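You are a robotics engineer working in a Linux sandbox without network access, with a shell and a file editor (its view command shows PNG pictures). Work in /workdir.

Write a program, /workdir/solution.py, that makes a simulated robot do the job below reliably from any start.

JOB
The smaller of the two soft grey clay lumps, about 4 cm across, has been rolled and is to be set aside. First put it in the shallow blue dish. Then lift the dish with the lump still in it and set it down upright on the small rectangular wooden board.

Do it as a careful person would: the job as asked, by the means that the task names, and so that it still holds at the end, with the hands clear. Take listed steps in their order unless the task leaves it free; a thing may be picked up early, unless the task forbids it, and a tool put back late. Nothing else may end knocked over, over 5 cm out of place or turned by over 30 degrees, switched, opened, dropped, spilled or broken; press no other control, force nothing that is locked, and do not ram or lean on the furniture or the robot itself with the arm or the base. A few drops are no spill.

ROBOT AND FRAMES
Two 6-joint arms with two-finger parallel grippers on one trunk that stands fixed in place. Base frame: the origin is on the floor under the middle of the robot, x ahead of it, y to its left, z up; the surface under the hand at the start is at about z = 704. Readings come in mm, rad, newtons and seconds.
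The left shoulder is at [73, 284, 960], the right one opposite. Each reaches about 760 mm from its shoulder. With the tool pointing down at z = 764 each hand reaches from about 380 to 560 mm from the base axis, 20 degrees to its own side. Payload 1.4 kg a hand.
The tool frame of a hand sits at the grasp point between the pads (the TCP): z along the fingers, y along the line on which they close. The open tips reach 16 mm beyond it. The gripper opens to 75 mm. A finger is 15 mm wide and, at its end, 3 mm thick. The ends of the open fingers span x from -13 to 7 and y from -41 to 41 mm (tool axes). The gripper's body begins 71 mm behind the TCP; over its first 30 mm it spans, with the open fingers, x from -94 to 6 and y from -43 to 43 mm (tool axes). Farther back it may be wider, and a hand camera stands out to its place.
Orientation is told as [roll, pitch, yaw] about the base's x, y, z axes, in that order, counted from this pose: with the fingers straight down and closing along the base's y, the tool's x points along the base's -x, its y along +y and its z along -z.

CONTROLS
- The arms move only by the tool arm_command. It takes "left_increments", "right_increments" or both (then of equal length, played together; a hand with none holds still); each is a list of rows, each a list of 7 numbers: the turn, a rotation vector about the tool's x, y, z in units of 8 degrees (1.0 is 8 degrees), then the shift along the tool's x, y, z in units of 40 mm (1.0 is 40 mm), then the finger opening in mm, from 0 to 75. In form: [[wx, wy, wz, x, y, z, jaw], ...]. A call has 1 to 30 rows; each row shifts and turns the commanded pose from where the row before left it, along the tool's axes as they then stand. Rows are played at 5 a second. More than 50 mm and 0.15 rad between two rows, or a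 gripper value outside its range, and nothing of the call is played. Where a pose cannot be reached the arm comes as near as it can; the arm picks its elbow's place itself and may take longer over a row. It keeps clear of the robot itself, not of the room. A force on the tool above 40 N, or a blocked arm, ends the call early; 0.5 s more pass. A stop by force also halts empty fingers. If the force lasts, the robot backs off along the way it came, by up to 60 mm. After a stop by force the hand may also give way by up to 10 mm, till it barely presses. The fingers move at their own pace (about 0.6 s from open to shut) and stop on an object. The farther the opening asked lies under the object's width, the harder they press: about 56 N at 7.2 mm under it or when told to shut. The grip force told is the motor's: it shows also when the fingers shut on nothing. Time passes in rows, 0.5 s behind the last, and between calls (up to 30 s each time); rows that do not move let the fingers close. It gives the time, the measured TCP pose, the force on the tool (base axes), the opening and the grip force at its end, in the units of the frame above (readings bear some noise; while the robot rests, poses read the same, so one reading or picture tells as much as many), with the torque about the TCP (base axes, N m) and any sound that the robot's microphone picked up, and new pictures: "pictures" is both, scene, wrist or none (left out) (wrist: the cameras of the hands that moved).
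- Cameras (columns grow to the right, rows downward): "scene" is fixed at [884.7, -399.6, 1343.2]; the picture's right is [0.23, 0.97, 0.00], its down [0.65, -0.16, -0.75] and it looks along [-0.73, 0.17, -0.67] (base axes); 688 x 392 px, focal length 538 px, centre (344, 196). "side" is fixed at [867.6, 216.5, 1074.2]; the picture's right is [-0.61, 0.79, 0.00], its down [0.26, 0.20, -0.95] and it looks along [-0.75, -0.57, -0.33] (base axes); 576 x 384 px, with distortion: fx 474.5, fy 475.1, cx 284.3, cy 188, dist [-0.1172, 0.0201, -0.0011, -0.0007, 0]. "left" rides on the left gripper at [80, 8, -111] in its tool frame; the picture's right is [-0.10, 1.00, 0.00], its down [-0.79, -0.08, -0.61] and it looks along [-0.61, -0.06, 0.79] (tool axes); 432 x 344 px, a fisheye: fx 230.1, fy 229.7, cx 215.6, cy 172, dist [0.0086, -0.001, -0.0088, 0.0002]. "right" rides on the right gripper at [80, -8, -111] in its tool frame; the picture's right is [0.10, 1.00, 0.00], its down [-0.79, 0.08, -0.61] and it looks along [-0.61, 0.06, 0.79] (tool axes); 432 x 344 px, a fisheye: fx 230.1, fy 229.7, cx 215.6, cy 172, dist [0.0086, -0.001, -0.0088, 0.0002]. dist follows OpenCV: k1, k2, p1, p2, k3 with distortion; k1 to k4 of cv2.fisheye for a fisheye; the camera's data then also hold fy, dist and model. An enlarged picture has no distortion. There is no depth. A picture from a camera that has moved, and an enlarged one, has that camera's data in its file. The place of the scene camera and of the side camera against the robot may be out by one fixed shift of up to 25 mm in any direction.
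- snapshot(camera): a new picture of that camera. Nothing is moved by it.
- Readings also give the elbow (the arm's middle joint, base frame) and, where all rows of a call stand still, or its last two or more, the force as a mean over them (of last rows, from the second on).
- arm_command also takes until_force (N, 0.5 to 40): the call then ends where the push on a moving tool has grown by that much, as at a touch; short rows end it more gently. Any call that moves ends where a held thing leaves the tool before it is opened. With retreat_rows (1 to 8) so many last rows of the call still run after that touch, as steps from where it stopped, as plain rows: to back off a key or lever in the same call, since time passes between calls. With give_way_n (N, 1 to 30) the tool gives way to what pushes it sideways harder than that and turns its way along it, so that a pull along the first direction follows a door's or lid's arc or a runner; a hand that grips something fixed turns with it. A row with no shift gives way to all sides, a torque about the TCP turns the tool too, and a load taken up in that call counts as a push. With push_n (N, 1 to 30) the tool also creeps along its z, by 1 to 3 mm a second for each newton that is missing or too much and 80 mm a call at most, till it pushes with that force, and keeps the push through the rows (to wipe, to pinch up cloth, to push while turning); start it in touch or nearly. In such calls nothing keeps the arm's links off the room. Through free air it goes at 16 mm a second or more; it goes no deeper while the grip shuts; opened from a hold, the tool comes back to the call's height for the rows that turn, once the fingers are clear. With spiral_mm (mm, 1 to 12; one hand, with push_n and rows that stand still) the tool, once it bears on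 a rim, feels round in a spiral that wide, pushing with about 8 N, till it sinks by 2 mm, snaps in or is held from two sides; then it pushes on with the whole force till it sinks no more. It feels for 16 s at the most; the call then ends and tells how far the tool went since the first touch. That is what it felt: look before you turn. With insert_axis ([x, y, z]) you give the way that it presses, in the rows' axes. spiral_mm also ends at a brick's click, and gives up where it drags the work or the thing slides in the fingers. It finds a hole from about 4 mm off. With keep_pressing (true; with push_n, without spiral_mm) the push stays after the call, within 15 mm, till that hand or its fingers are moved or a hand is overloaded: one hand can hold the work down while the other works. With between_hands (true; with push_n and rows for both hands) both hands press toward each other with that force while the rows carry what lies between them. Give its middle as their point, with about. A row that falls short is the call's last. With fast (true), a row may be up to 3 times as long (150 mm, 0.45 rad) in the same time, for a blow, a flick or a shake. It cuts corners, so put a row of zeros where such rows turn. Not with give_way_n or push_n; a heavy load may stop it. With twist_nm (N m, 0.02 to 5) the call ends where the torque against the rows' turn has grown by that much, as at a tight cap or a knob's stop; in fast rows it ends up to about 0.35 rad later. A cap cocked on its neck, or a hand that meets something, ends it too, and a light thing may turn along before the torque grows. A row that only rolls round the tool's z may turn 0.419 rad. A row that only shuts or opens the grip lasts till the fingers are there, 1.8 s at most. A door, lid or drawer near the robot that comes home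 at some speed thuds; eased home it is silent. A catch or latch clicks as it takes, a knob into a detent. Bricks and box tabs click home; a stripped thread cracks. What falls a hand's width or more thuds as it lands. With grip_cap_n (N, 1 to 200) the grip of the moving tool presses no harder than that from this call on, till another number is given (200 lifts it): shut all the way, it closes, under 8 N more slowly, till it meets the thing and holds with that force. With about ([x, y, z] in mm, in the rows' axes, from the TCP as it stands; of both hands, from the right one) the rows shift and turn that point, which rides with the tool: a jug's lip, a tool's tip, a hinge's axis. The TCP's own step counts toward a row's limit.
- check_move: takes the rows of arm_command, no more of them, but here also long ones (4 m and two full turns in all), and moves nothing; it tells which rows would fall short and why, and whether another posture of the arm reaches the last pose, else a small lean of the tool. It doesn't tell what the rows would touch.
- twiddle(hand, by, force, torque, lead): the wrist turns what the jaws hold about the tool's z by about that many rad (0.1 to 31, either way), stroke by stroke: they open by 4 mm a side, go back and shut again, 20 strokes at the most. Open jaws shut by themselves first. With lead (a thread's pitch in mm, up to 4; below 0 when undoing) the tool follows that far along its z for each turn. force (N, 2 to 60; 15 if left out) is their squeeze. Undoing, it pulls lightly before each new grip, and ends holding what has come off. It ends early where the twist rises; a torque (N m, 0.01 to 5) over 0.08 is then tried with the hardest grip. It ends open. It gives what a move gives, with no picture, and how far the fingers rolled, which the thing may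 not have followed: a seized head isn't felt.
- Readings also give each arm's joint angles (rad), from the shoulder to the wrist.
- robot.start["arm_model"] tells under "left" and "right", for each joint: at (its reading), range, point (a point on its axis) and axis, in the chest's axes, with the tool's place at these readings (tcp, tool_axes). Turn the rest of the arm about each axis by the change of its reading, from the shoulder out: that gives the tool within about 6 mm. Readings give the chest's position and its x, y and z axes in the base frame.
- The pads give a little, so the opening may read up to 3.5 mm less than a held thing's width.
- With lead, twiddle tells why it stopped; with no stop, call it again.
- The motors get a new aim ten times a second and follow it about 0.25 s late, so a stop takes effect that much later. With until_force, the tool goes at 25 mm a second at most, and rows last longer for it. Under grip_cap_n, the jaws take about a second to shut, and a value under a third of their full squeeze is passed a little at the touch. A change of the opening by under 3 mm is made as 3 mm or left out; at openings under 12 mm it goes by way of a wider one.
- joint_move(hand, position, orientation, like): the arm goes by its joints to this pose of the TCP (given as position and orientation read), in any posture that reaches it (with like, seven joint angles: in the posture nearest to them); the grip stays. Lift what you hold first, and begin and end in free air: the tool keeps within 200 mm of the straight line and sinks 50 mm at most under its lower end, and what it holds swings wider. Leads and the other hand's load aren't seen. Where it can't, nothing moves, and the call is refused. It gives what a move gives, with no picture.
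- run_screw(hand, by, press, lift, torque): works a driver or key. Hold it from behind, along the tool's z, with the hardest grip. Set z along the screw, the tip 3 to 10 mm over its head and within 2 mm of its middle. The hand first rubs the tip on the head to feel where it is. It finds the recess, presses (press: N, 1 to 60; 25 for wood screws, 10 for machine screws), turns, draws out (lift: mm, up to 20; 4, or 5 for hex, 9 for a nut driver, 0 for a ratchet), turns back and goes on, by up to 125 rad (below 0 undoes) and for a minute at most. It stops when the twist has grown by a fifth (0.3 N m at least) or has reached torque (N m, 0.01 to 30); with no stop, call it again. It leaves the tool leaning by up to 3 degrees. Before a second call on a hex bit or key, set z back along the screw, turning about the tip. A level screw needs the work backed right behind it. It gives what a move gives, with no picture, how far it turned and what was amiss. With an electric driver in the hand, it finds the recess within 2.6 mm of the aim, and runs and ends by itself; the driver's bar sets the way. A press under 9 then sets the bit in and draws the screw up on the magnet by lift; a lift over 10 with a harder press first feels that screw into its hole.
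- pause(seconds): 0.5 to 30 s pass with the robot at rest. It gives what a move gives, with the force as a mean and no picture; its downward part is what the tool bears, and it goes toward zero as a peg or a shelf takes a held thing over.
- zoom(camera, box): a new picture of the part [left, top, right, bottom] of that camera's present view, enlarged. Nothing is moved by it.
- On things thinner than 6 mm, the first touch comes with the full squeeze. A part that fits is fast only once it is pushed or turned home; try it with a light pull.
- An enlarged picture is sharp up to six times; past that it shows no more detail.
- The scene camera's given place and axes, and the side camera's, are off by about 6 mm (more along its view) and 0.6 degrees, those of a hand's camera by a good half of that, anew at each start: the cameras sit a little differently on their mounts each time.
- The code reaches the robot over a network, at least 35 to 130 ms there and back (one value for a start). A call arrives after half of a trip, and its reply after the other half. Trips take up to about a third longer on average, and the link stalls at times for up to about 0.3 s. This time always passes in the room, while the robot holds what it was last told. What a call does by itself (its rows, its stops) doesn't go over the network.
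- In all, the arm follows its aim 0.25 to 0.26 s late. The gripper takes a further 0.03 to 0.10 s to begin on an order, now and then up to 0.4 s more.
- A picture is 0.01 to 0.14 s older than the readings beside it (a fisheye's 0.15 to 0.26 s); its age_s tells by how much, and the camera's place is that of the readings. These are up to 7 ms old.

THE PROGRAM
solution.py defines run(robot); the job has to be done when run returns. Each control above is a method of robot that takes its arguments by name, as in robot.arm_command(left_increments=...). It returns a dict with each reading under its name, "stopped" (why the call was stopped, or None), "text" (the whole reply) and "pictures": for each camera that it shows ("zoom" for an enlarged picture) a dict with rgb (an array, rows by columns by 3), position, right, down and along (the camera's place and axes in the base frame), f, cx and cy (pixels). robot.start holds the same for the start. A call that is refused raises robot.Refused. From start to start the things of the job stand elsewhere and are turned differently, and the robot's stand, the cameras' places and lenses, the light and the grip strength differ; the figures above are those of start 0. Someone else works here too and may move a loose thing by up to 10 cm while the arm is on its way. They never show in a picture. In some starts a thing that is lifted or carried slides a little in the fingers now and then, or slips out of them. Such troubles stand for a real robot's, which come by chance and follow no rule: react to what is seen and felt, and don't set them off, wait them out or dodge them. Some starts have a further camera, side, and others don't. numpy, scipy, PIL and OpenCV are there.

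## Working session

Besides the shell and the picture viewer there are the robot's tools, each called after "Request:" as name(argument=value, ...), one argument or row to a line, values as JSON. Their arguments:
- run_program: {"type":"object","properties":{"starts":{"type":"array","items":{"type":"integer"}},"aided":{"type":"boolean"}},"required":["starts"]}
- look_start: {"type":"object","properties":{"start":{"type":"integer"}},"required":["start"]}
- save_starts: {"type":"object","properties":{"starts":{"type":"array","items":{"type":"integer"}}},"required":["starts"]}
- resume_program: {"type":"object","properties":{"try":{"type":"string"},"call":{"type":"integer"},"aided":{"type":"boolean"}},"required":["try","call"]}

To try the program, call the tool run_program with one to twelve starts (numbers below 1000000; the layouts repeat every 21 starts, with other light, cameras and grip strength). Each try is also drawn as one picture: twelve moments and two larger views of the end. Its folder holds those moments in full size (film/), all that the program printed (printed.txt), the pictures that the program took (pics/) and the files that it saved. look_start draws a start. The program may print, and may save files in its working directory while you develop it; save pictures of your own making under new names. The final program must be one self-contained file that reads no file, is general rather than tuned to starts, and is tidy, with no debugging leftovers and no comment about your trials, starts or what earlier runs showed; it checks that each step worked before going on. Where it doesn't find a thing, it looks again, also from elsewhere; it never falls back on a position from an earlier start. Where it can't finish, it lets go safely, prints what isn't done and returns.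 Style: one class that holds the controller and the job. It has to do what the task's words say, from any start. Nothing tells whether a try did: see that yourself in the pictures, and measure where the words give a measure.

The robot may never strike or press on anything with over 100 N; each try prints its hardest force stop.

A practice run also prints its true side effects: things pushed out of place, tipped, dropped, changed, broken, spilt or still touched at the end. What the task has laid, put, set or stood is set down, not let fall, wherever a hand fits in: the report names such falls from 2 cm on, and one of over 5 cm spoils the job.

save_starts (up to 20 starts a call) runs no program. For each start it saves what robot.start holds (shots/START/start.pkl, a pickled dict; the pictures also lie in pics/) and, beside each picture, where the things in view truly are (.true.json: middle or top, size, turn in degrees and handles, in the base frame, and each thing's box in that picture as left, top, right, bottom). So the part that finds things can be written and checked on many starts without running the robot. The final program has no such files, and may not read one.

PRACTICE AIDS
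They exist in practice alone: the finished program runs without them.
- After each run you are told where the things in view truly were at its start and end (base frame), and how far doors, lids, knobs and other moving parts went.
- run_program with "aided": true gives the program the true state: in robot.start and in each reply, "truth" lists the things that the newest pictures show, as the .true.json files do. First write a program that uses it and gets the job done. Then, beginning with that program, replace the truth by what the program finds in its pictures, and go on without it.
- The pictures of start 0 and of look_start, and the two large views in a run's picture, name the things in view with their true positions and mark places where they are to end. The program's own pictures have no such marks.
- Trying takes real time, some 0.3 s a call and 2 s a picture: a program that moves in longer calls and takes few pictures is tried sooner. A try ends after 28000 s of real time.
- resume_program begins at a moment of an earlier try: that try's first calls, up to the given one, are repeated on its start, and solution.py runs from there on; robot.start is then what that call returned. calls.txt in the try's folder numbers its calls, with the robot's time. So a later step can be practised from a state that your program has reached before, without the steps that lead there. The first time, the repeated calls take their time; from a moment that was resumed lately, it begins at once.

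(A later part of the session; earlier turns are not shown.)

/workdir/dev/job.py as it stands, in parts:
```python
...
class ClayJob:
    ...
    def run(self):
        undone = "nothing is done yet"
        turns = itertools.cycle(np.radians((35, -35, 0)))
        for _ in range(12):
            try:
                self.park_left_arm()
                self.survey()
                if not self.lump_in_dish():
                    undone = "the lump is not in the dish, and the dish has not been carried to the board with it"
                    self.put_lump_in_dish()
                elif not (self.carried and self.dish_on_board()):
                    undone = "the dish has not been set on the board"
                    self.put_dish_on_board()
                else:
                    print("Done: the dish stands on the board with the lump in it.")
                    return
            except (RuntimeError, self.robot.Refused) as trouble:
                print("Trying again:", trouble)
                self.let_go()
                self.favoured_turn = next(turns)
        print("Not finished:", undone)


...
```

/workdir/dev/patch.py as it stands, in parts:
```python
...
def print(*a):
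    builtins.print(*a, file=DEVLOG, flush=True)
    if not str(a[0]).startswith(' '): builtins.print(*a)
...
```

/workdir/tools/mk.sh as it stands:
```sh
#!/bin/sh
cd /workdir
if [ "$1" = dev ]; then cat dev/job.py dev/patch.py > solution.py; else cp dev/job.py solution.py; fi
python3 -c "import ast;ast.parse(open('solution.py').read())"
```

```bash
cd /workdir && python3 tools/summ.py 012
```

```text
== 012_start40 94.8s lump(0.28)[ 7 0 -28 ] rest-1/F9 G34.8/3.1N; dish(0.0)[ 21 0 -28 ] rest+0/F4 open l-d(1,0,0) t0; dish(0.04)[37 -1 15 ] G6.8/50.1N l-d(0,1,0) t0; open l-d(0,1,0) t0; G5.6/49.7N l-d(2,0,0) t3; board(0.02)25 rest+8/F7 open l-d(2,-1,0) t0 d-b(6,-4); DONE carry tilt 3 z 752.0
== 012_start41 101.7s lump(0.06)[ 49 0 -15 ] rest-4/F6 G34.4/4.2N; dish(0.08)[ 28 0 -15 ] rest-3/F4 open l-d(4,1,0) t0; dish(0.07)[43 -1 15 ] G4.6/51.0N l-d(4,1,0) t3; board(0.05)9 rest+4/F6 open l-d(4,-2,0) t0 d-b(-3,-7); DONE carry tilt 3 z 755.0
== 012_start42 110.6s lump(0.06)[ 32 0 -15 ] rest-2/F7 G36.3/3.5N; dish(0.07)[ 30 0 -15 ] rest-3/F5 open l-d(-5,-8,0) t0; dish(0.1)[42 -1 15 ] dish(0.1)[45 -1 15 ] G4.4/56.6N l-d(-5,-9,0) t2; board(0.08)6 rest+2/F6 open l-d(-9,-3,0) t0 d-b(4,-6); DONE carry tilt 2 z 754.0
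== 012_start44 102.1s lump(0.06)[ 46 0 -15 ] rest+0/F11 G35.5/3.7N; dish(0.08)[ 28 0 -15 ] rest-5/F4 open l-d(1,2,0) t0; dish(0.05)[43 -1 15 ] G2.9/59.0N l-d(1,4,1) t3; board(0.03)15 rest+3/F6 open l-d(3,3,0) t0 d-b(3,-4); DONE carry tilt 4 z 755.0
== 012_start46 108.4s lump(0.13)[ 20 0 -15 ] rest+1/F7 G31.5/4.1N; dish(0.32)[ 15 0 -15 ] rest-2/F5 open l-d(-2,-3,0) t0; dish(0.1)[45 -1 15 ] G4.2/50.9N l-d(-3,-4,1) t2; board(0.02)19 rest+8/F5 open l-d(-6,-17,4) t0 d-b(10,-4); DONE carry tilt 4 z 750.0
== 012_start48 102.6s lump(0.05)[ 33 0 -15 ] rest-1/F9 G35.6/4.6N; dish(0.03)[ 39 0 -15 ] rest+0/F3 open l-d(-4,4,0) t0; dish(0.25)[-6 1 15 ] G3.2/55.2N l-d(-10,8,0) t4; board(0.0)-63 rest+2/F8 open l-d(0,12,0) t0 d-b(5,4); DONE carry tilt 4 z 755.0
== 012_start51 103.3s lump(0.46)[ 69 0 -15 ] rest-4/F10 G36.8/3.2N; dish(0.08)[ 29 0 -15 ] rest-0/F4 open l-d(0,-1,0) t0; dish(0.3)[29 -1 15 ] G5.6/55.0N l-d(0,0,0) t2; open l-d(0,0,0) t0; G4.9/54.9N l-d(-1,-2,0) t2; board(0.29)-8 rest+8/F6 open l-d(-1,-1,0) t0 d-b(-1,-4); DONE carry tilt 2 z 749.0
== 012_start54 117.8s lump(0.02)[ 41 0 -15 ] rest+4/F8 G31.3/4.0N; dish(0.02)[ 41 0 -15 ] rest-6/F4 open l-d(-6,-2,0) t0; dish(0.31)[39 -1 15 ] dish(0.18)[42 -1 15 ] G6.8/53.1N l-d(-6,0,0) t2; open l-d(-7,-1,0) t0; G5.6/52.9N l-d(-6,-1,0) t2; board(0.05)10 rest+6/F6 open l-d(-6,2,0) t0 d-b(6,-4); DONE carry tilt 2 z 751.0
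== 012_start55 98.8s lump(0.07)[ 44 0 -15 ] rest+2/F6 G35.4/4.1N; dish(0.1)[ 26 0 -15 ] rest-2/F5 open l-d(0,-1,0) t0; dish(0.07)[39 -1 15 ] G4.1/59.1N l-d(1,1,0) t2; board(0.05)9 rest+4/F6 open l-d(2,0,0) t0 d-b(1,-4); DONE carry tilt 2 z 753.0
== 012_start56 106.2s lump(0.05)[ 33 0 -15 ] rest-4/F10 G36.3/3.1N; dish(0.02)[ 39 0 -15 ] rest+2/F3 open l-d(-4,-2,0) t0; dish(0.24)[-6 1 15 ] G5.5/56.3N l-d(-4,-1,1) t3; open l-d(-4,-1,0) t0; G5.5/56.9N l-d(-3,-2,0) t2; board(0.0)-62 rest+5/F8 open l-d(-4,2,0) t0 d-b(5,-3); DONE carry tilt 3 z 753.0
```

```bash
cd /workdir && python3 - <<'E'
import ast,re
s=open('dev/job.py').read(); t=ast.parse(s)
print('max line',max(len(l) for l in s.splitlines()), [i+1 for i,l in enumerate(s.splitlines()) if len(l)>120])
names=[]
for n in t.body:
    if isinstance(n,ast.Assign):
        for x in ast.walk(n.targets[0]):
            if isinstance(x,ast.Name): names.append(x.id)
    if isinstance(n,ast.ClassDef):
        names+=[m.name for m in n.body if isinstance(m,ast.FunctionDef)]
print('unused',[n for n in names if len(re.findall(r'\b'+n+r'\b',s))<2])
attrs=set(re.findall(r'self\.(\w+)',s)); print('once',[a for a in attrs if len(re.findall(r'\b'+a+r'\b',s))<2])
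for f in ast.walk(t):
    if isinstance(f,ast.FunctionDef):
        st={x.id for x in ast.walk(f) if isinstance(x,ast.Name) and isinstance(x.ctx,ast.Store)}|{a.arg for a in f.args.args}
        ld={x.id for x in ast.walk(f) if isinstance(x,ast.Name) and isinstance(x.ctx,ast.Load)}
        u=st-ld-{'_','self'}
        if u: print(f.name,u)
print(re.findall(r'.*(?:truth|open\(|pickle|trial|debug).*',s))
E
python3 -m pyflakes dev/job.py 2>&1 | head
```

```text
max line 120 []
unused ['__init__']
once []
[]
python3.13: No module named pyflakes
```

```bash
cd /workdir && python3 - <<'E'
s=open('dev/job.py').read()
s=s.replace('undone = "the lump is not in the dish, and the dish has not been carried to the board with it"','undone = "the lump has not been seen in the dish, nor the dish with it on the board"')
s=s.replace('undone = "the dish has not been set on the board"','undone = "the dish has not been seen set down on the board with the lump in it"')
open('dev/job.py','w').write(s)
E
tools/mk.sh final; cp solution.py dev/final_v1.py; tail -32 solution.py
```

```text
                    self.release(16.0, UP)
                elif self.pose()[0][2] < TABLE + 80:
                    self.shift(UP * 50, step=10.0, tries=2)
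                return
            except (RuntimeError, self.robot.Refused) as trouble:
                print("While letting go:", trouble)

    def run(self):
        undone = "nothing is done yet"
        turns = itertools.cycle(np.radians((35, -35, 0)))
        for _ in range(12):
            try:
                self.park_left_arm()
                self.survey()
                if not self.lump_in_dish():
                    undone = "the lump has not been seen in the dish, nor the dish with it on the board"
                    self.put_lump_in_dish()
                elif not (self.carried and self.dish_on_board()):
                    undone = "the dish has not been seen set down on the board with the lump in it"
                    self.put_dish_on_board()
                else:
                    print("Done: the dish stands on the board with the lump in it.")
                    return
            except (RuntimeError, self.robot.Refused) as trouble:
                print("Trying again:", trouble)
                self.let_go()
                self.favoured_turn = next(turns)
        print("Not finished:", undone)


def run(robot):
    ClayJob(robot).run()
```

Request:
run_program(
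  starts=[100,101,102,103,104,105,106,107,108,109,110,111],
)

```text
start 100: the program ran to its end; ended at 97 s after 78 calls; force stops 0; side effects: none; picture: runs/013_start100/film.png
truly, at the start (base frame, mm): small clay lump middle [365.0, -131.0, 714.0]; blue pinch pot middle [456.0, -105.0, 720.0], turned -131.0 degrees; small ware board middle [425.0, -363.0, 708.0], turned -90.0 degrees; crimson paint cap middle [640.0, -443.0, 894.0], turned -90.0 degrees; blue paint tube middle [640.0, -306.0, 813.0], turned -98.0 degrees; crimson paint bottle middle [640.0, -443.0, 821.0], turned -90.0 degrees; neon yellow paint cap middle [672.0, -367.0, 854.0], turned -90.0 degrees; neon yellow paint bottle middle [672.0, -367.0, 800.0], turned -90.0 degrees; white tissue ball middle [645.0, -242.0, 770.0], turned -90.0 degrees; fixative spray button middle [712.0, -444.0, 902.0], slid to -0.0 (shut 0.0, open 3.0); brown jar lid middle [584.0, -643.0, 772.0], turned -90.0 degrees; fixative spray middle [712.0, -444.0, 814.0], turned -98.0 degrees; dark purple paint cap middle [735.0, -280.0, 845.0], turned -90.0 degrees; purple paint caddy middle [714.0, -311.0, 768.0], turned -90.0 degrees; brown slip jar middle [584.0, -643.0, 740.0], turned -90.0 degrees; cream slotted lid middle [708.0, -353.0, 732.0], turned -95.0 degrees
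truly, at the end (base frame, mm): small clay lump middle [425.0, -376.0, 729.0]; blue pinch pot middle [429.0, -367.0, 729.0], turned -159.0 degrees; small ware board middle [425.0, -363.0, 708.0], turned -90.0 degrees; crimson paint cap middle [640.0, -443.0, 894.0], turned -90.0 degrees; blue paint tube middle [640.0, -306.0, 813.0], turned -98.0 degrees; crimson paint bottle middle [640.0, -443.0, 821.0], turned -90.0 degrees; neon yellow paint cap middle [672.0, -367.0, 854.0], turned -90.0 degrees; neon yellow paint bottle middle [672.0, -367.0, 800.0], turned -90.0 degrees; white tissue ball middle [645.0, -242.0, 770.0], turned -90.0 degrees; fixative spray button middle [712.0, -444.0, 902.0], slid to -0.0 (shut 0.0, open 3.0); fixative spray middle [712.0, -444.0, 814.0], turned -98.0 degrees; purple paint caddy middle [714.0, -311.0, 768.0], turned -90.0 degrees; cream slotted lid middle [708.0, -353.0, 732.0], turned -95.0 degrees; dark purple paint cap middle [735.0, -280.0, 845.0], turned -90.0 degrees; brown jar lid middle [584.0, -643.0, 772.0], turned -90.0 degrees; black pastel box middle [698.0, -213.0, 770.0], turned -78.0 degrees
truly, parts that move: fixative spray button slides from 0 (shut) to 3 (open) mm: -0 at the start, -0 to -0 on the way, -0 at the end
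Done: the dish stands on the board with the lump in it.

start 101: the program ran to its end; ended at 96 s after 78 calls; force stops 0; side effects: none; picture: runs/013_start101/film.png
truly, at the start (base frame, mm): small clay lump middle [315.0, -81.0, 714.0]; blue pinch pot middle [425.0, -61.0, 720.0], turned 135.0 degrees; small ware board middle [375.0, -395.0, 708.0], turned -90.0 degrees; crimson paint cap middle [590.0, -393.0, 894.0], turned -90.0 degrees; blue paint tube middle [590.0, -256.0, 813.0], turned -98.0 degrees; neon yellow paint cap middle [622.0, -317.0, 854.0], turned -90.0 degrees; crimson paint bottle middle [590.0, -393.0, 821.0], turned -90.0 degrees; white tissue ball middle [595.0, -192.0, 770.0], turned -90.0 degrees; blue tube's cap middle [590.0, -256.0, 752.0], turned -98.0 degrees; neon yellow paint bottle middle [622.0, -317.0, 800.0], turned -90.0 degrees; fixative spray button middle [662.0, -394.0, 902.0], slid to -0.0 (shut 0.0, open 3.0); dark purple paint cap middle [685.0, -230.0, 845.0], turned -90.0 degrees; black pastel box middle [648.0, -163.0, 770.0], turned -78.0 degrees; fixative spray middle [662.0, -394.0, 814.0], turned -98.0 degrees; purple paint caddy middle [664.0, -261.0, 768.0], turned -90.0 degrees; glue cap middle [698.0, -168.0, 825.0], turned -90.0 degrees
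truly, at the end (base frame, mm): small clay lump middle [370.0, -392.0, 729.0]; blue pinch pot middle [377.0, -396.0, 729.0], turned 96.0 degrees; small ware board middle [375.0, -395.0, 708.0], turned -90.0 degrees; crimson paint cap middle [590.0, -393.0, 894.0], turned -90.0 degrees; crimson paint bottle middle [590.0, -393.0, 821.0], turned -90.0 degrees; neon yellow paint cap middle [622.0, -317.0, 854.0], turned -90.0 degrees; brown jar lid middle [534.0, -593.0, 772.0], turned -90.0 degrees; blue paint tube middle [590.0, -256.0, 813.0], turned -98.0 degrees; neon yellow paint bottle middle [622.0, -317.0, 800.0], turned -90.0 degrees; brown slip jar middle [534.0, -593.0, 740.0], turned -90.0 degrees; blue tube's cap middle [590.0, -256.0, 752.0], turned -98.0 degrees; fixative spray button middle [662.0, -394.0, 902.0], slid to -0.0 (shut 0.0, open 3.0); fixative spray middle [662.0, -394.0, 814.0], turned -98.0 degrees; white tissue ball middle [595.0, -192.0, 770.0], turned -90.0 degrees; cream slotted lid middle [658.0, -303.0, 732.0], turned -95.0 degrees; purple paint caddy middle [664.0, -261.0, 768.0], turned -90.0 degrees
truly, parts that move: fixative spray button slides from 0 (shut) to 3 (open) mm: -0 at the start, -0 to -0 on the way, -0 at the end
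Done: the dish stands on the board with the lump in it.

start 102: the program ran to its end; ended at 93 s after 73 calls; force stops 0; side effects: none; picture: runs/013_start102/film.png
truly, at the start (base frame, mm): small clay lump middle [265.0, -181.0, 714.0]; blue pinch pot middle [340.0, -133.0, 720.0], turned 39.0 degrees; small ware board middle [325.0, -484.0, 708.0], turned -90.0 degrees; blue paint tube middle [540.0, -356.0, 813.0], turned -98.0 degrees; crimson paint cap middle [540.0, -493.0, 894.0], turned -90.0 degrees; neon yellow paint cap middle [572.0, -417.0, 854.0], turned -90.0 degrees; white tissue ball middle [545.0, -292.0, 770.0], turned -90.0 degrees; crimson paint bottle middle [540.0, -493.0, 821.0], turned -90.0 degrees; neon yellow paint bottle middle [572.0, -417.0, 800.0], turned -90.0 degrees; dark purple paint cap middle [635.0, -330.0, 845.0], turned -90.0 degrees; lime pencil middle [615.0, -210.0, 803.0], turned 0.0 degrees; black pastel box middle [598.0, -263.0, 770.0], turned -78.0 degrees; fixative spray button middle [612.0, -494.0, 902.0], slid to -0.0 (shut 0.0, open 3.0); glue cap middle [648.0, -268.0, 825.0], turned -90.0 degrees; round yellow sponge middle [640.0, -128.0, 728.0]; wooden modelling spatula middle [667.0, 45.0, 783.0], turned -80.0 degrees
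truly, at the end (base frame, mm): small clay lump middle [334.0, -487.0, 729.0]; blue pinch pot middle [331.0, -489.0, 729.0], turned -29.0 degrees; small ware board middle [325.0, -484.0, 708.0], turned -90.0 degrees; crimson paint cap middle [540.0, -493.0, 894.0], turned -90.0 degrees; crimson paint bottle middle [540.0, -493.0, 821.0], turned -90.0 degrees; neon yellow paint cap middle [572.0, -417.0, 854.0], turned -90.0 degrees; blue paint tube middle [540.0, -356.0, 813.0], turned -98.0 degrees; neon yellow paint bottle middle [572.0, -417.0, 800.0], turned -90.0 degrees; brown jar lid middle [484.0, -693.0, 772.0], turned -90.0 degrees; fixative spray button middle [612.0, -494.0, 902.0], slid to -0.0 (shut 0.0, open 3.0); brown slip jar middle [484.0, -693.0, 740.0], turned -90.0 degrees; fixative spray middle [612.0, -494.0, 814.0], turned -98.0 degrees; white tissue ball middle [545.0, -292.0, 770.0], turned -90.0 degrees; dry clay scrap middle [610.0, 341.0, 777.0], turned 135.0 degrees; cream slotted lid middle [608.0, -403.0, 732.0], turned -95.0 degrees; purple paint caddy middle [614.0, -361.0, 768.0], turned -90.0 degrees
truly, parts that move: fixative spray button slides from 0 (shut) to 3 (open) mm: -0 at the start, -0 to -0 on the way, -0 at the end
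Done: the dish stands on the board with the lump in it.

start 103: the program ran to its end; ended at 92 s after 73 calls; force stops 0; side effects: none; picture: runs/013_start103/film.png
truly, at the start (base frame, mm): small clay lump middle [365.0, -131.0, 714.0]; blue pinch pot middle [450.0, -136.0, 720.0], turned -17.0 degrees; small ware board middle [425.0, -329.0, 708.0], turned -90.0 degrees; crimson paint cap middle [640.0, -443.0, 894.0], turned -90.0 degrees; blue paint tube middle [640.0, -306.0, 813.0], turned -98.0 degrees; neon yellow paint cap middle [672.0, -367.0, 854.0], turned -90.0 degrees; crimson paint bottle middle [640.0, -443.0, 821.0], turned -90.0 degrees
truly, at the end (base frame, mm): small clay lump middle [436.0, -352.0, 729.0]; blue pinch pot middle [430.0, -340.0, 729.0], turned -35.0 degrees; small ware board middle [425.0, -329.0, 708.0], turned -90.0 degrees; blue paint tube middle [640.0, -306.0, 813.0], turned -98.0 degrees; crimson paint cap middle [640.0, -443.0, 894.0], turned -90.0 degrees; crimson paint bottle middle [640.0, -443.0, 821.0], turned -90.0 degrees; neon yellow paint cap middle [672.0, -367.0, 854.0], turned -90.0 degrees; blue tube's cap middle [640.0, -306.0, 752.0], turned -98.0 degrees; neon yellow paint bottle middle [672.0, -367.0, 800.0], turned -90.0 degrees; white tissue ball middle [645.0, -242.0, 770.0], turned -90.0 degrees; fixative spray button middle [712.0, -444.0, 902.0], slid to -0.0 (shut 0.0, open 3.0); fixative spray middle [712.0, -444.0, 814.0], turned -98.0 degrees; purple paint caddy middle [714.0, -311.0, 768.0], turned -90.0 degrees; dark purple paint cap middle [735.0, -280.0, 845.0], turned -90.0 degrees; black pastel box middle [698.0, -213.0, 770.0], turned -78.0 degrees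; cream slotted lid middle [708.0, -353.0, 732.0], turned -95.0 degrees
truly, parts that move: fixative spray button slides from 0 (shut) to 3 (open) mm: -0 at the start, -0 to -0 on the way, -0 at the end
Done: the dish stands on the board with the lump in it.

start 104: the program ran to its end; ended at 104 s after 80 calls; force stops 0; side effects: none; picture: runs/013_start104/film.png
truly, at the start (base frame, mm): small clay lump middle [365.0, -131.0, 714.0]; blue pinch pot middle [478.0, -76.0, 720.0], turned -30.0 degrees; small ware board middle [425.0, -433.0, 708.0], turned -90.0 degrees; crimson paint cap middle [640.0, -443.0, 894.0], turned -90.0 degrees; blue paint tube middle [640.0, -306.0, 813.0], turned -98.0 degrees; crimson paint bottle middle [640.0, -443.0, 821.0], turned -90.0 degrees; neon yellow paint cap middle [672.0, -367.0, 854.0], turned -90.0 degrees; blue tube's cap middle [640.0, -306.0, 752.0], turned -98.0 degrees; neon yellow paint bottle middle [672.0, -367.0, 800.0], turned -90.0 degrees; white tissue ball middle [645.0, -242.0, 770.0], turned -90.0 degrees; fixative spray button middle [712.0, -444.0, 902.0], slid to -0.0 (shut 0.0, open 3.0); fixative spray middle [712.0, -444.0, 814.0], turned -98.0 degrees; dark purple paint cap middle [735.0, -280.0, 845.0], turned -90.0 degrees; brown jar lid middle [584.0, -643.0, 772.0], turned -90.0 degrees; purple paint caddy middle [714.0, -311.0, 768.0], turned -90.0 degrees; black pastel box middle [698.0, -213.0, 770.0], turned -78.0 degrees
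truly, at the end (base frame, mm): small clay lump middle [433.0, -440.0, 729.0]; blue pinch pot middle [435.0, -439.0, 729.0], turned -62.0 degrees; small ware board middle [425.0, -433.0, 708.0], turned -90.0 degrees; crimson paint cap middle [640.0, -443.0, 894.0], turned -90.0 degrees; crimson paint bottle middle [640.0, -443.0, 821.0], turned -90.0 degrees; neon yellow paint cap middle [672.0, -367.0, 854.0], turned -90.0 degrees; blue paint tube middle [640.0, -306.0, 813.0], turned -98.0 degrees; neon yellow paint bottle middle [672.0, -367.0, 800.0], turned -90.0 degrees; brown jar lid middle [584.0, -643.0, 772.0], turned -90.0 degrees; blue tube's cap middle [640.0, -306.0, 752.0], turned -98.0 degrees; fixative spray button middle [712.0, -444.0, 902.0], slid to -0.0 (shut 0.0, open 3.0); brown slip jar middle [584.0, -643.0, 740.0], turned -90.0 degrees; fixative spray middle [712.0, -444.0, 814.0], turned -98.0 degrees; white tissue ball middle [645.0, -242.0, 770.0], turned -90.0 degrees; cream slotted lid middle [708.0, -353.0, 732.0], turned -95.0 degrees; purple paint caddy middle [714.0, -311.0, 768.0], turned -90.0 degrees
truly, parts that move: fixative spray button slides from 0 (shut) to 3 (open) mm: -0 at the start, -0 to -0 on the way, -0 at the end; turntable plate turns from 0 (shut) to 360 (open) degrees: -0 at the start, -0 to -0 on the way, -0 at the end
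Done: the dish stands on the board with the lump in it.

start 105: the program ran to its end; ended at 105 s after 80 calls; force stops 0; side effects: none; picture: runs/013_start105/film.png
truly, at the start (base frame, mm): small clay lump middle [315.0, -131.0, 714.0]; blue pinch pot middle [436.0, -92.0, 720.0], turned 146.0 degrees; small ware board middle [375.0, -435.0, 708.0], turned -90.0 degrees; crimson paint cap middle [590.0, -443.0, 894.0], turned -90.0 degrees; blue paint tube middle [590.0, -306.0, 813.0], turned -98.0 degrees; neon yellow paint cap middle [622.0, -367.0, 854.0], turned -90.0 degrees; crimson paint bottle middle [590.0, -443.0, 821.0], turned -90.0 degrees; blue tube's cap middle [590.0, -306.0, 752.0], turned -98.0 degrees; neon yellow paint bottle middle [622.0, -367.0, 800.0], turned -90.0 degrees; white tissue ball middle [595.0, -242.0, 770.0], turned -90.0 degrees; fixative spray button middle [662.0, -444.0, 902.0], slid to -0.0 (shut 0.0, open 3.0); dark purple paint cap middle [685.0, -280.0, 845.0], turned -90.0 degrees; fixative spray middle [662.0, -444.0, 814.0], turned -98.0 degrees; purple paint caddy middle [664.0, -311.0, 768.0], turned -90.0 degrees; black pastel box middle [648.0, -213.0, 770.0], turned -78.0 degrees; dark purple paint bottle middle [685.0, -280.0, 794.0], turned -90.0 degrees
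truly, at the end (base frame, mm): small clay lump middle [379.0, -436.0, 729.0]; blue pinch pot middle [376.0, -437.0, 729.0], turned 105.0 degrees; small ware board middle [375.0, -435.0, 708.0], turned -90.0 degrees; crimson paint cap middle [590.0, -443.0, 894.0], turned -90.0 degrees; crimson paint bottle middle [590.0, -443.0, 821.0], turned -90.0 degrees; neon yellow paint cap middle [622.0, -367.0, 854.0], turned -90.0 degrees; blue paint tube middle [590.0, -306.0, 813.0], turned -98.0 degrees; neon yellow paint bottle middle [622.0, -367.0, 800.0], turned -90.0 degrees; brown jar lid middle [534.0, -643.0, 772.0], turned -90.0 degrees; blue tube's cap middle [590.0, -306.0, 752.0], turned -98.0 degrees; fixative spray button middle [662.0, -444.0, 902.0], slid to -0.0 (shut 0.0, open 3.0); fixative spray middle [662.0, -444.0, 814.0], turned -98.0 degrees; brown slip jar middle [534.0, -643.0, 740.0], turned -90.0 degrees; white tissue ball middle [595.0, -242.0, 770.0], turned -90.0 degrees; cream slotted lid middle [658.0, -353.0, 732.0], turned -95.0 degrees; purple paint caddy middle [664.0, -311.0, 768.0], turned -90.0 degrees
truly, parts that move: fixative spray button slides from 0 (shut) to 3 (open) mm: -0 at the start, -0 to -0 on the way, -0 at the end
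Done: the dish stands on the board with the lump in it.

start 106: the program ran to its end; ended at 102 s after 78 calls; force stops 0; side effects: none; picture: runs/013_start106/film.png
truly, at the start (base frame, mm): small clay lump middle [315.0, -81.0, 714.0]; blue pinch pot middle [475.0, -53.0, 720.0], turned 75.0 degrees; small ware board middle [375.0, -415.0, 708.0], turned -90.0 degrees; crimson paint cap middle [590.0, -393.0, 894.0], turned -90.0 degrees; crimson paint bottle middle [590.0, -393.0, 821.0], turned -90.0 degrees; neon yellow paint cap middle [622.0, -317.0, 854.0], turned -90.0 degrees; blue paint tube middle [590.0, -256.0, 813.0], turned -98.0 degrees; fixative spray button middle [662.0, -394.0, 902.0], slid to -0.0 (shut 0.0, open 3.0); neon yellow paint bottle middle [622.0, -317.0, 800.0], turned -90.0 degrees; brown jar lid middle [534.0, -593.0, 772.0], turned -90.0 degrees; fixative spray middle [662.0, -394.0, 814.0], turned -98.0 degrees; blue tube's cap middle [590.0, -256.0, 752.0], turned -98.0 degrees; brown slip jar middle [534.0, -593.0, 740.0], turned -90.0 degrees; white tissue ball middle [595.0, -192.0, 770.0], turned -90.0 degrees; dark purple paint cap middle [685.0, -230.0, 845.0], turned -90.0 degrees; purple paint caddy middle [664.0, -261.0, 768.0], turned -90.0 degrees
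truly, at the end (base frame, mm): small clay lump middle [374.0, -416.0, 729.0]; blue pinch pot middle [379.0, -416.0, 729.0], turned 37.0 degrees; small ware board middle [375.0, -415.0, 708.0], turned -90.0 degrees; crimson paint cap middle [590.0, -393.0, 894.0], turned -90.0 degrees; crimson paint bottle middle [590.0, -393.0, 821.0], turned -90.0 degrees; brown jar lid middle [534.0, -593.0, 772.0], turned -90.0 degrees; neon yellow paint cap middle [622.0, -317.0, 854.0], turned -90.0 degrees; brown slip jar middle [534.0, -593.0, 740.0], turned -90.0 degrees; blue paint tube middle [590.0, -256.0, 813.0], turned -98.0 degrees; neon yellow paint bottle middle [622.0, -317.0, 800.0], turned -90.0 degrees; fixative spray button middle [662.0, -394.0, 902.0], slid to -0.0 (shut 0.0, open 3.0); blue tube's cap middle [590.0, -256.0, 752.0], turned -98.0 degrees; fixative spray middle [662.0, -394.0, 814.0], turned -98.0 degrees; white tissue ball middle [595.0, -192.0, 770.0], turned -90.0 degrees; white eraser middle [345.0, -728.0, 710.0], turned 5.0 degrees; purple pastel block middle [405.0, -730.0, 713.0], turned -10.0 degrees
truly, parts that move: fixative spray button slides from 0 (shut) to 3 (open) mm: -0 at the start, -0 to -0 on the way, -0 at the end
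Done: the dish stands on the board with the lump in it.

start 107: the program ran to its end; ended at 110 s after 85 calls; force stops 0; side effects: none; picture: runs/013_start107/film.png
truly, at the start (base frame, mm): small clay lump middle [315.0, -181.0, 714.0]; blue pinch pot middle [497.0, -61.0, 720.0], turned 122.0 degrees; small ware board middle [375.0, -384.0, 708.0], turned -90.0 degrees; blue paint tube middle [590.0, -356.0, 813.0], turned -98.0 degrees; crimson paint cap middle [590.0, -493.0, 894.0], turned -90.0 degrees; neon yellow paint cap middle [622.0, -417.0, 854.0], turned -90.0 degrees; white tissue ball middle [595.0, -292.0, 770.0], turned -90.0 degrees; blue tube's cap middle [590.0, -356.0, 752.0], turned -98.0 degrees; crimson paint bottle middle [590.0, -493.0, 821.0], turned -90.0 degrees; neon yellow paint bottle middle [622.0, -417.0, 800.0], turned -90.0 degrees; dark purple paint cap middle [685.0, -330.0, 845.0], turned -90.0 degrees; black pastel box middle [648.0, -263.0, 770.0], turned -78.0 degrees; fixative spray button middle [662.0, -494.0, 902.0], slid to -0.0 (shut 0.0, open 3.0); lime pencil middle [665.0, -210.0, 803.0], turned 0.0 degrees; purple paint caddy middle [664.0, -361.0, 768.0], turned -90.0 degrees; glue cap middle [698.0, -268.0, 825.0], turned -90.0 degrees
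truly, at the end (base frame, mm): small clay lump middle [381.0, -380.0, 729.0]; blue pinch pot middle [380.0, -384.0, 729.0], turned 77.0 degrees; small ware board middle [375.0, -384.0, 708.0], turned -90.0 degrees; blue paint tube middle [590.0, -356.0, 813.0], turned -98.0 degrees; crimson paint cap middle [590.0, -493.0, 894.0], turned -90.0 degrees; crimson paint bottle middle [590.0, -493.0, 821.0], turned -90.0 degrees; neon yellow paint cap middle [622.0, -417.0, 854.0], turned -90.0 degrees; blue tube's cap middle [590.0, -356.0, 752.0], turned -98.0 degrees; neon yellow paint bottle middle [622.0, -417.0, 800.0], turned -90.0 degrees; white tissue ball middle [595.0, -292.0, 770.0], turned -90.0 degrees; fixative spray button middle [662.0, -494.0, 902.0], slid to -0.0 (shut 0.0, open 3.0); fixative spray middle [662.0, -494.0, 814.0], turned -98.0 degrees; purple paint caddy middle [664.0, -361.0, 768.0], turned -90.0 degrees; dark purple paint cap middle [685.0, -330.0, 845.0], turned -90.0 degrees; black pastel box middle [648.0, -263.0, 770.0], turned -78.0 degrees; cream slotted lid middle [658.0, -403.0, 732.0], turned -95.0 degrees
truly, parts that move: fixative spray button slides from 0 (shut) to 3 (open) mm: -0 at the start, -0 to -0 on the way, -0 at the end; turntable plate turns from 0 (shut) to 360 (open) degrees: -0 at the start, -0 to -0 on the way, -0 at the end
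Done: the dish stands on the board with the lump in it.

start 108: the program ran to its end; ended at 136 s after 101 calls; force stops 0; side effects: none; picture: runs/013_start108/film.png
truly, at the start (base frame, mm): small clay lump middle [315.0, -81.0, 714.0]; blue pinch pot middle [409.0, -110.0, 720.0], turned 23.0 degrees; small ware board middle [375.0, -410.0, 708.0], turned -90.0 degrees; crimson paint cap middle [590.0, -393.0, 894.0], turned -90.0 degrees; crimson paint bottle middle [590.0, -393.0, 821.0], turned -90.0 degrees; blue paint tube middle [590.0, -256.0, 813.0], turned -98.0 degrees; neon yellow paint cap middle [622.0, -317.0, 854.0], turned -90.0 degrees; neon yellow paint bottle middle [622.0, -317.0, 800.0], turned -90.0 degrees; blue tube's cap middle [590.0, -256.0, 752.0], turned -98.0 degrees; brown jar lid middle [534.0, -593.0, 772.0], turned -90.0 degrees; fixative spray button middle [662.0, -394.0, 902.0], slid to -0.0 (shut 0.0, open 3.0); white tissue ball middle [595.0, -192.0, 770.0], turned -90.0 degrees; brown slip jar middle [534.0, -593.0, 740.0], turned -90.0 degrees; fixative spray middle [662.0, -394.0, 814.0], turned -98.0 degrees; purple paint caddy middle [664.0, -261.0, 768.0], turned -90.0 degrees; cream slotted lid middle [658.0, -303.0, 732.0], turned -95.0 degrees
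truly, at the end (base frame, mm): small clay lump middle [377.0, -409.0, 729.0]; blue pinch pot middle [377.0, -412.0, 729.0], turned -42.0 degrees; small ware board middle [375.0, -410.0, 708.0], turned -90.0 degrees; crimson paint cap middle [590.0, -393.0, 894.0], turned -90.0 degrees; crimson paint bottle middle [590.0, -393.0, 821.0], turned -90.0 degrees; brown jar lid middle [534.0, -593.0, 772.0], turned -90.0 degrees; neon yellow paint cap middle [622.0, -317.0, 854.0], turned -90.0 degrees; blue paint tube middle [590.0, -256.0, 813.0], turned -98.0 degrees; brown slip jar middle [534.0, -593.0, 740.0], turned -90.0 degrees; neon yellow paint bottle middle [622.0, -317.0, 800.0], turned -90.0 degrees; fixative spray button middle [662.0, -394.0, 902.0], slid to -0.0 (shut 0.0, open 3.0); blue tube's cap middle [590.0, -256.0, 752.0], turned -98.0 degrees; fixative spray middle [662.0, -394.0, 814.0], turned -98.0 degrees; white tissue ball middle [595.0, -192.0, 770.0], turned -90.0 degrees; white eraser middle [345.0, -728.0, 710.0], turned 5.0 degrees; cream slotted lid middle [658.0, -303.0, 732.0], turned -95.0 degrees
truly, parts that move: fixative spray button slides from 0 (shut) to 3 (open) mm: -0 at the start, -0 to -0 on the way, -0 at the end
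Trying again: the arm stopped: stopped in row 7 (right hand): the held thing left the tool; the commanded pose is now the measured one
Done: the dish stands on the board with the lump in it.

start 109: the program ran to its end; ended at 103 s after 77 calls; force stops 0; side effects: none; picture: runs/013_start109/film.png
truly, at the start (base frame, mm): small clay lump middle [365.0, -181.0, 714.0]; blue pinch pot middle [462.0, -180.0, 720.0], turned -71.0 degrees; small ware board middle [425.0, -478.0, 708.0], turned -90.0 degrees; crimson paint cap middle [640.0, -493.0, 894.0], turned -90.0 degrees; blue paint tube middle [640.0, -356.0, 813.0], turned -98.0 degrees; neon yellow paint cap middle [672.0, -417.0, 854.0], turned -90.0 degrees; crimson paint bottle middle [640.0, -493.0, 821.0], turned -90.0 degrees
truly, at the end (base frame, mm): small clay lump middle [440.0, -488.0, 729.0]; blue pinch pot middle [433.0, -486.0, 729.0], turned -124.0 degrees; small ware board middle [425.0, -478.0, 708.0], turned -90.0 degrees; crimson paint cap middle [640.0, -493.0, 894.0], turned -90.0 degrees; crimson paint bottle middle [640.0, -493.0, 821.0], turned -90.0 degrees; neon yellow paint cap middle [672.0, -417.0, 854.0], turned -90.0 degrees; blue paint tube middle [640.0, -356.0, 813.0], turned -98.0 degrees; neon yellow paint bottle middle [672.0, -417.0, 800.0], turned -90.0 degrees; brown jar lid middle [584.0, -693.0, 772.0], turned -90.0 degrees; fixative spray button middle [712.0, -494.0, 902.0], slid to -0.0 (shut 0.0, open 3.0); brown slip jar middle [584.0, -693.0, 740.0], turned -90.0 degrees; fixative spray middle [712.0, -494.0, 814.0], turned -98.0 degrees; white tissue ball middle [645.0, -292.0, 770.0], turned -90.0 degrees; cream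 slotted lid middle [708.0, -403.0, 732.0], turned -95.0 degrees; purple paint caddy middle [714.0, -361.0, 768.0], turned -90.0 degrees; crumpled foil core middle [746.0, -441.0, 778.0], turned -90.0 degrees
truly, parts that move: fixative spray button slides from 0 (shut) to 3 (open) mm: -0 at the start, -0 to -0 on the way, -0 at the end
Done: the dish stands on the board with the lump in it.

start 110: the program ran to its end; ended at 105 s after 79 calls; force stops 0; side effects: none; picture: runs/013_start110/film.png
truly, at the start (base frame, mm): small clay lump middle [265.0, -131.0, 714.0]; blue pinch pot middle [277.0, -56.0, 720.0], turned -4.0 degrees; small ware board middle [325.0, -368.0, 708.0], turned -90.0 degrees; crimson paint cap middle [540.0, -443.0, 894.0], turned -90.0 degrees; crimson paint bottle middle [540.0, -443.0, 821.0], turned -90.0 degrees; neon yellow paint cap middle [572.0, -367.0, 854.0], turned -90.0 degrees; blue paint tube middle [540.0, -306.0, 813.0], turned -98.0 degrees; fixative spray button middle [612.0, -444.0, 902.0], slid to -0.0 (shut 0.0, open 3.0); neon yellow paint bottle middle [572.0, -367.0, 800.0], turned -90.0 degrees; blue tube's cap middle [540.0, -306.0, 752.0], turned -98.0 degrees; fixative spray middle [612.0, -444.0, 814.0], turned -98.0 degrees; white tissue ball middle [545.0, -242.0, 770.0], turned -90.0 degrees; brown jar lid middle [484.0, -643.0, 772.0], turned -90.0 degrees; dark purple paint cap middle [635.0, -280.0, 845.0], turned -90.0 degrees; purple paint caddy middle [614.0, -311.0, 768.0], turned -90.0 degrees; cream slotted lid middle [608.0, -353.0, 732.0], turned -95.0 degrees
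truly, at the end (base frame, mm): small clay lump middle [317.0, -372.0, 729.0]; blue pinch pot middle [318.0, -373.0, 729.0], turned -21.0 degrees; small ware board middle [325.0, -368.0, 708.0], turned -90.0 degrees; crimson paint cap middle [540.0, -443.0, 894.0], turned -90.0 degrees; crimson paint bottle middle [540.0, -443.0, 821.0], turned -90.0 degrees; blue paint tube middle [540.0, -306.0, 813.0], turned -98.0 degrees; neon yellow paint cap middle [572.0, -367.0, 854.0], turned -90.0 degrees; blue tube's cap middle [540.0, -306.0, 752.0], turned -98.0 degrees; neon yellow paint bottle middle [572.0, -367.0, 800.0], turned -90.0 degrees; white tissue ball middle [545.0, -242.0, 770.0], turned -90.0 degrees; fixative spray button middle [612.0, -444.0, 902.0], slid to -0.0 (shut 0.0, open 3.0); fixative spray middle [612.0, -444.0, 814.0], turned -98.0 degrees; brown jar lid middle [484.0, -643.0, 772.0], turned -90.0 degrees; purple paint caddy middle [614.0, -311.0, 768.0], turned -90.0 degrees; cream slotted lid middle [608.0, -353.0, 732.0], turned -95.0 degrees; dry clay scrap middle [610.0, 391.0, 777.0], turned 135.0 degrees
truly, parts that move: fixative spray button slides from 0 (shut) to 3 (open) mm: -0 at the start, -0 to -0 on the way, -0 at the end
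Done: the dish stands on the board with the lump in it.

start 111: the program ran to its end; ended at 96 s after 75 calls; force stops 0; side effects: none; picture: runs/013_start111/film.png
truly, at the start (base frame, mm): small clay lump middle [315.0, -131.0, 714.0]; blue pinch pot middle [383.0, -44.0, 720.0], turned 57.0 degrees; small ware board middle [375.0, -401.0, 708.0], turned -90.0 degrees; crimson paint cap middle [590.0, -443.0, 894.0], turned -90.0 degrees; crimson paint bottle middle [590.0, -443.0, 821.0], turned -90.0 degrees; blue paint tube middle [590.0, -306.0, 813.0], turned -98.0 degrees; neon yellow paint cap middle [622.0, -367.0, 854.0], turned -90.0 degrees; blue tube's cap middle [590.0, -306.0, 752.0], turned -98.0 degrees; neon yellow paint bottle middle [622.0, -367.0, 800.0], turned -90.0 degrees; white tissue ball middle [595.0, -242.0, 770.0], turned -90.0 degrees; fixative spray button middle [662.0, -444.0, 902.0], slid to -0.0 (shut 0.0, open 3.0); brown jar lid middle [534.0, -643.0, 772.0], turned -90.0 degrees; fixative spray middle [662.0, -444.0, 814.0], turned -98.0 degrees; dark purple paint cap middle [685.0, -280.0, 845.0], turned -90.0 degrees; purple paint caddy middle [664.0, -311.0, 768.0], turned -90.0 degrees; brown slip jar middle [534.0, -643.0, 740.0], turned -90.0 degrees
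truly, at the end (base frame, mm): small clay lump middle [372.0, -409.0, 729.0]; blue pinch pot middle [373.0, -407.0, 729.0], turned 12.0 degrees; small ware board middle [375.0, -401.0, 708.0], turned -90.0 degrees; crimson paint cap middle [590.0, -443.0, 894.0], turned -90.0 degrees; crimson paint bottle middle [590.0, -443.0, 821.0], turned -90.0 degrees; blue paint tube middle [590.0, -306.0, 813.0], turned -98.0 degrees; neon yellow paint cap middle [622.0, -367.0, 854.0], turned -90.0 degrees; neon yellow paint bottle middle [622.0, -367.0, 800.0], turned -90.0 degrees; blue tube's cap middle [590.0, -306.0, 752.0], turned -98.0 degrees; fixative spray button middle [662.0, -444.0, 902.0], slid to -0.0 (shut 0.0, open 3.0); brown jar lid middle [534.0, -643.0, 772.0], turned -90.0 degrees; white tissue ball middle [595.0, -242.0, 770.0], turned -90.0 degrees; fixative spray middle [662.0, -444.0, 814.0], turned -98.0 degrees; brown slip jar middle [534.0, -643.0, 740.0], turned -90.0 degrees; cream slotted lid middle [658.0, -353.0, 732.0], turned -95.0 degrees; purple paint caddy middle [664.0, -311.0, 768.0], turned -90.0 degrees
truly, parts that move: fixative spray button slides from 0 (shut) to 3 (open) mm: -0 at the start, -0 to -0 on the way, -0 at the end
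Done: the dish stands on the board with the lump in it.
```

View /workdir/runs/013_start108/film.png

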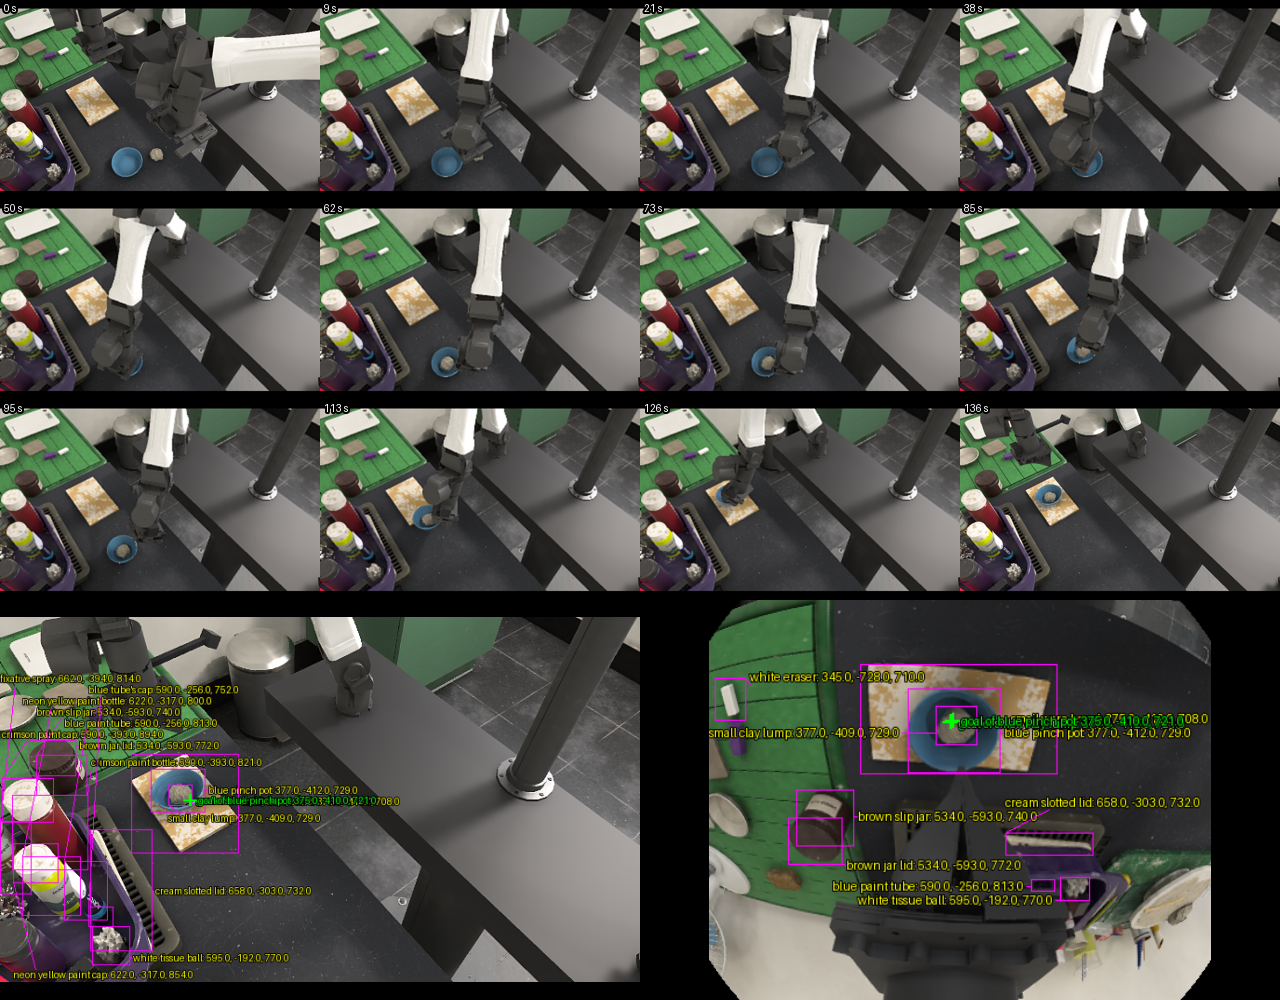

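```bash
cd /workdir && ls runs/013_start108 runs/013_start108/pics runs/013_start108/film | head -70; cut -c1-200 runs/013_start108/calls.txt | sed -n 40,72p
```

```text
runs/013_start108:
calls.txt
film
film.png
pics
printed.txt
solution.py

runs/013_start108/film:
00_0s.png
01_9s.png
02_21s.png
03_38s.png
04_50s.png
05_62s.png
06_73s.png
07_85s.png
08_95s.png
09_113s.png
10_126s.png
11_136s.png

runs/013_start108/pics:
000_left.json
000_left.png
000_right.json
000_right.png
000_scene.json
000_scene.png
000_side.json
000_side.png
002_right.json
002_right.png
003_scene.json
003_scene.png
004_side.json
004_side.png
006_right.json
006_right.png
012_right.json
012_right.png
014_right.json
014_right.png
018_right.json
018_right.png
037_right.json
037_right.png
038_right.json
038_right.png
053_right.json
053_right.png
056_right.json
056_right.png
059_right.json
059_right.png
060_right.json
060_right.png
062_right.json
062_right.png
073_right.json
073_right.png
083_right.json
083_right.png
086_right.json
086_right.png
089_right.json
089_right.png
092_right.json
092_right.png
099_right.json
40 50.2 s arm_command
41 52.2 s arm_command
42 53.3 s arm_command
43 55.7 s arm_command
44 56.5 s arm_command
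45 57.0 s check_move
46 59.6 s arm_command
47 60.5 s arm_command
48 61.6 s arm_command
49 62.4 s arm_command
50 63.4 s arm_command
51 65.1 s arm_command
52 65.9 s arm_command
53 67.7 s arm_command
54 70.3 s arm_command
55 71.5 s arm_command
56 73.1 s arm_command
57 74.4 s arm_command
58 77.0 s arm_command
59 79.0 s arm_command
60 79.9 s arm_command
61 80.1 s check_move
62 82.4 s arm_command
63 83.3 s arm_command
64 84.7 s arm_command
65 86.5 s arm_command
66 87.5 s arm_command
67 89.8 s arm_command
68 90.6 s arm_command
69 91.1 s check_move
70 94.1 s arm_command
71 94.9 s arm_command
72 96.1 s arm_command
```

```bash
cd /workdir && cat > tools/ends.py <<'E'
import sys,glob,cv2,numpy as np
ims=[]
for d in sorted(sum((glob.glob(f'/workdir/runs/{p}*') for p in sys.argv[1:]),[])):
    f=sorted(glob.glob(d+'/pics/*_right.png'))[-1]
    im=cv2.imread(f)[20:220,90:350].copy()
    cv2.putText(im,d.split('start')[-1],(4,16),0,0.6,(0,255,255),2); ims.append(im)
while len(ims)%4: ims.append(np.zeros_like(ims[0]))
cv2.imwrite('/workdir/view/ends.png',np.vstack([np.hstack(ims[i:i+4]) for i in range(0,len(ims),4)]))
E
python3 tools/ends.py 013
```

```text
(no output)
```

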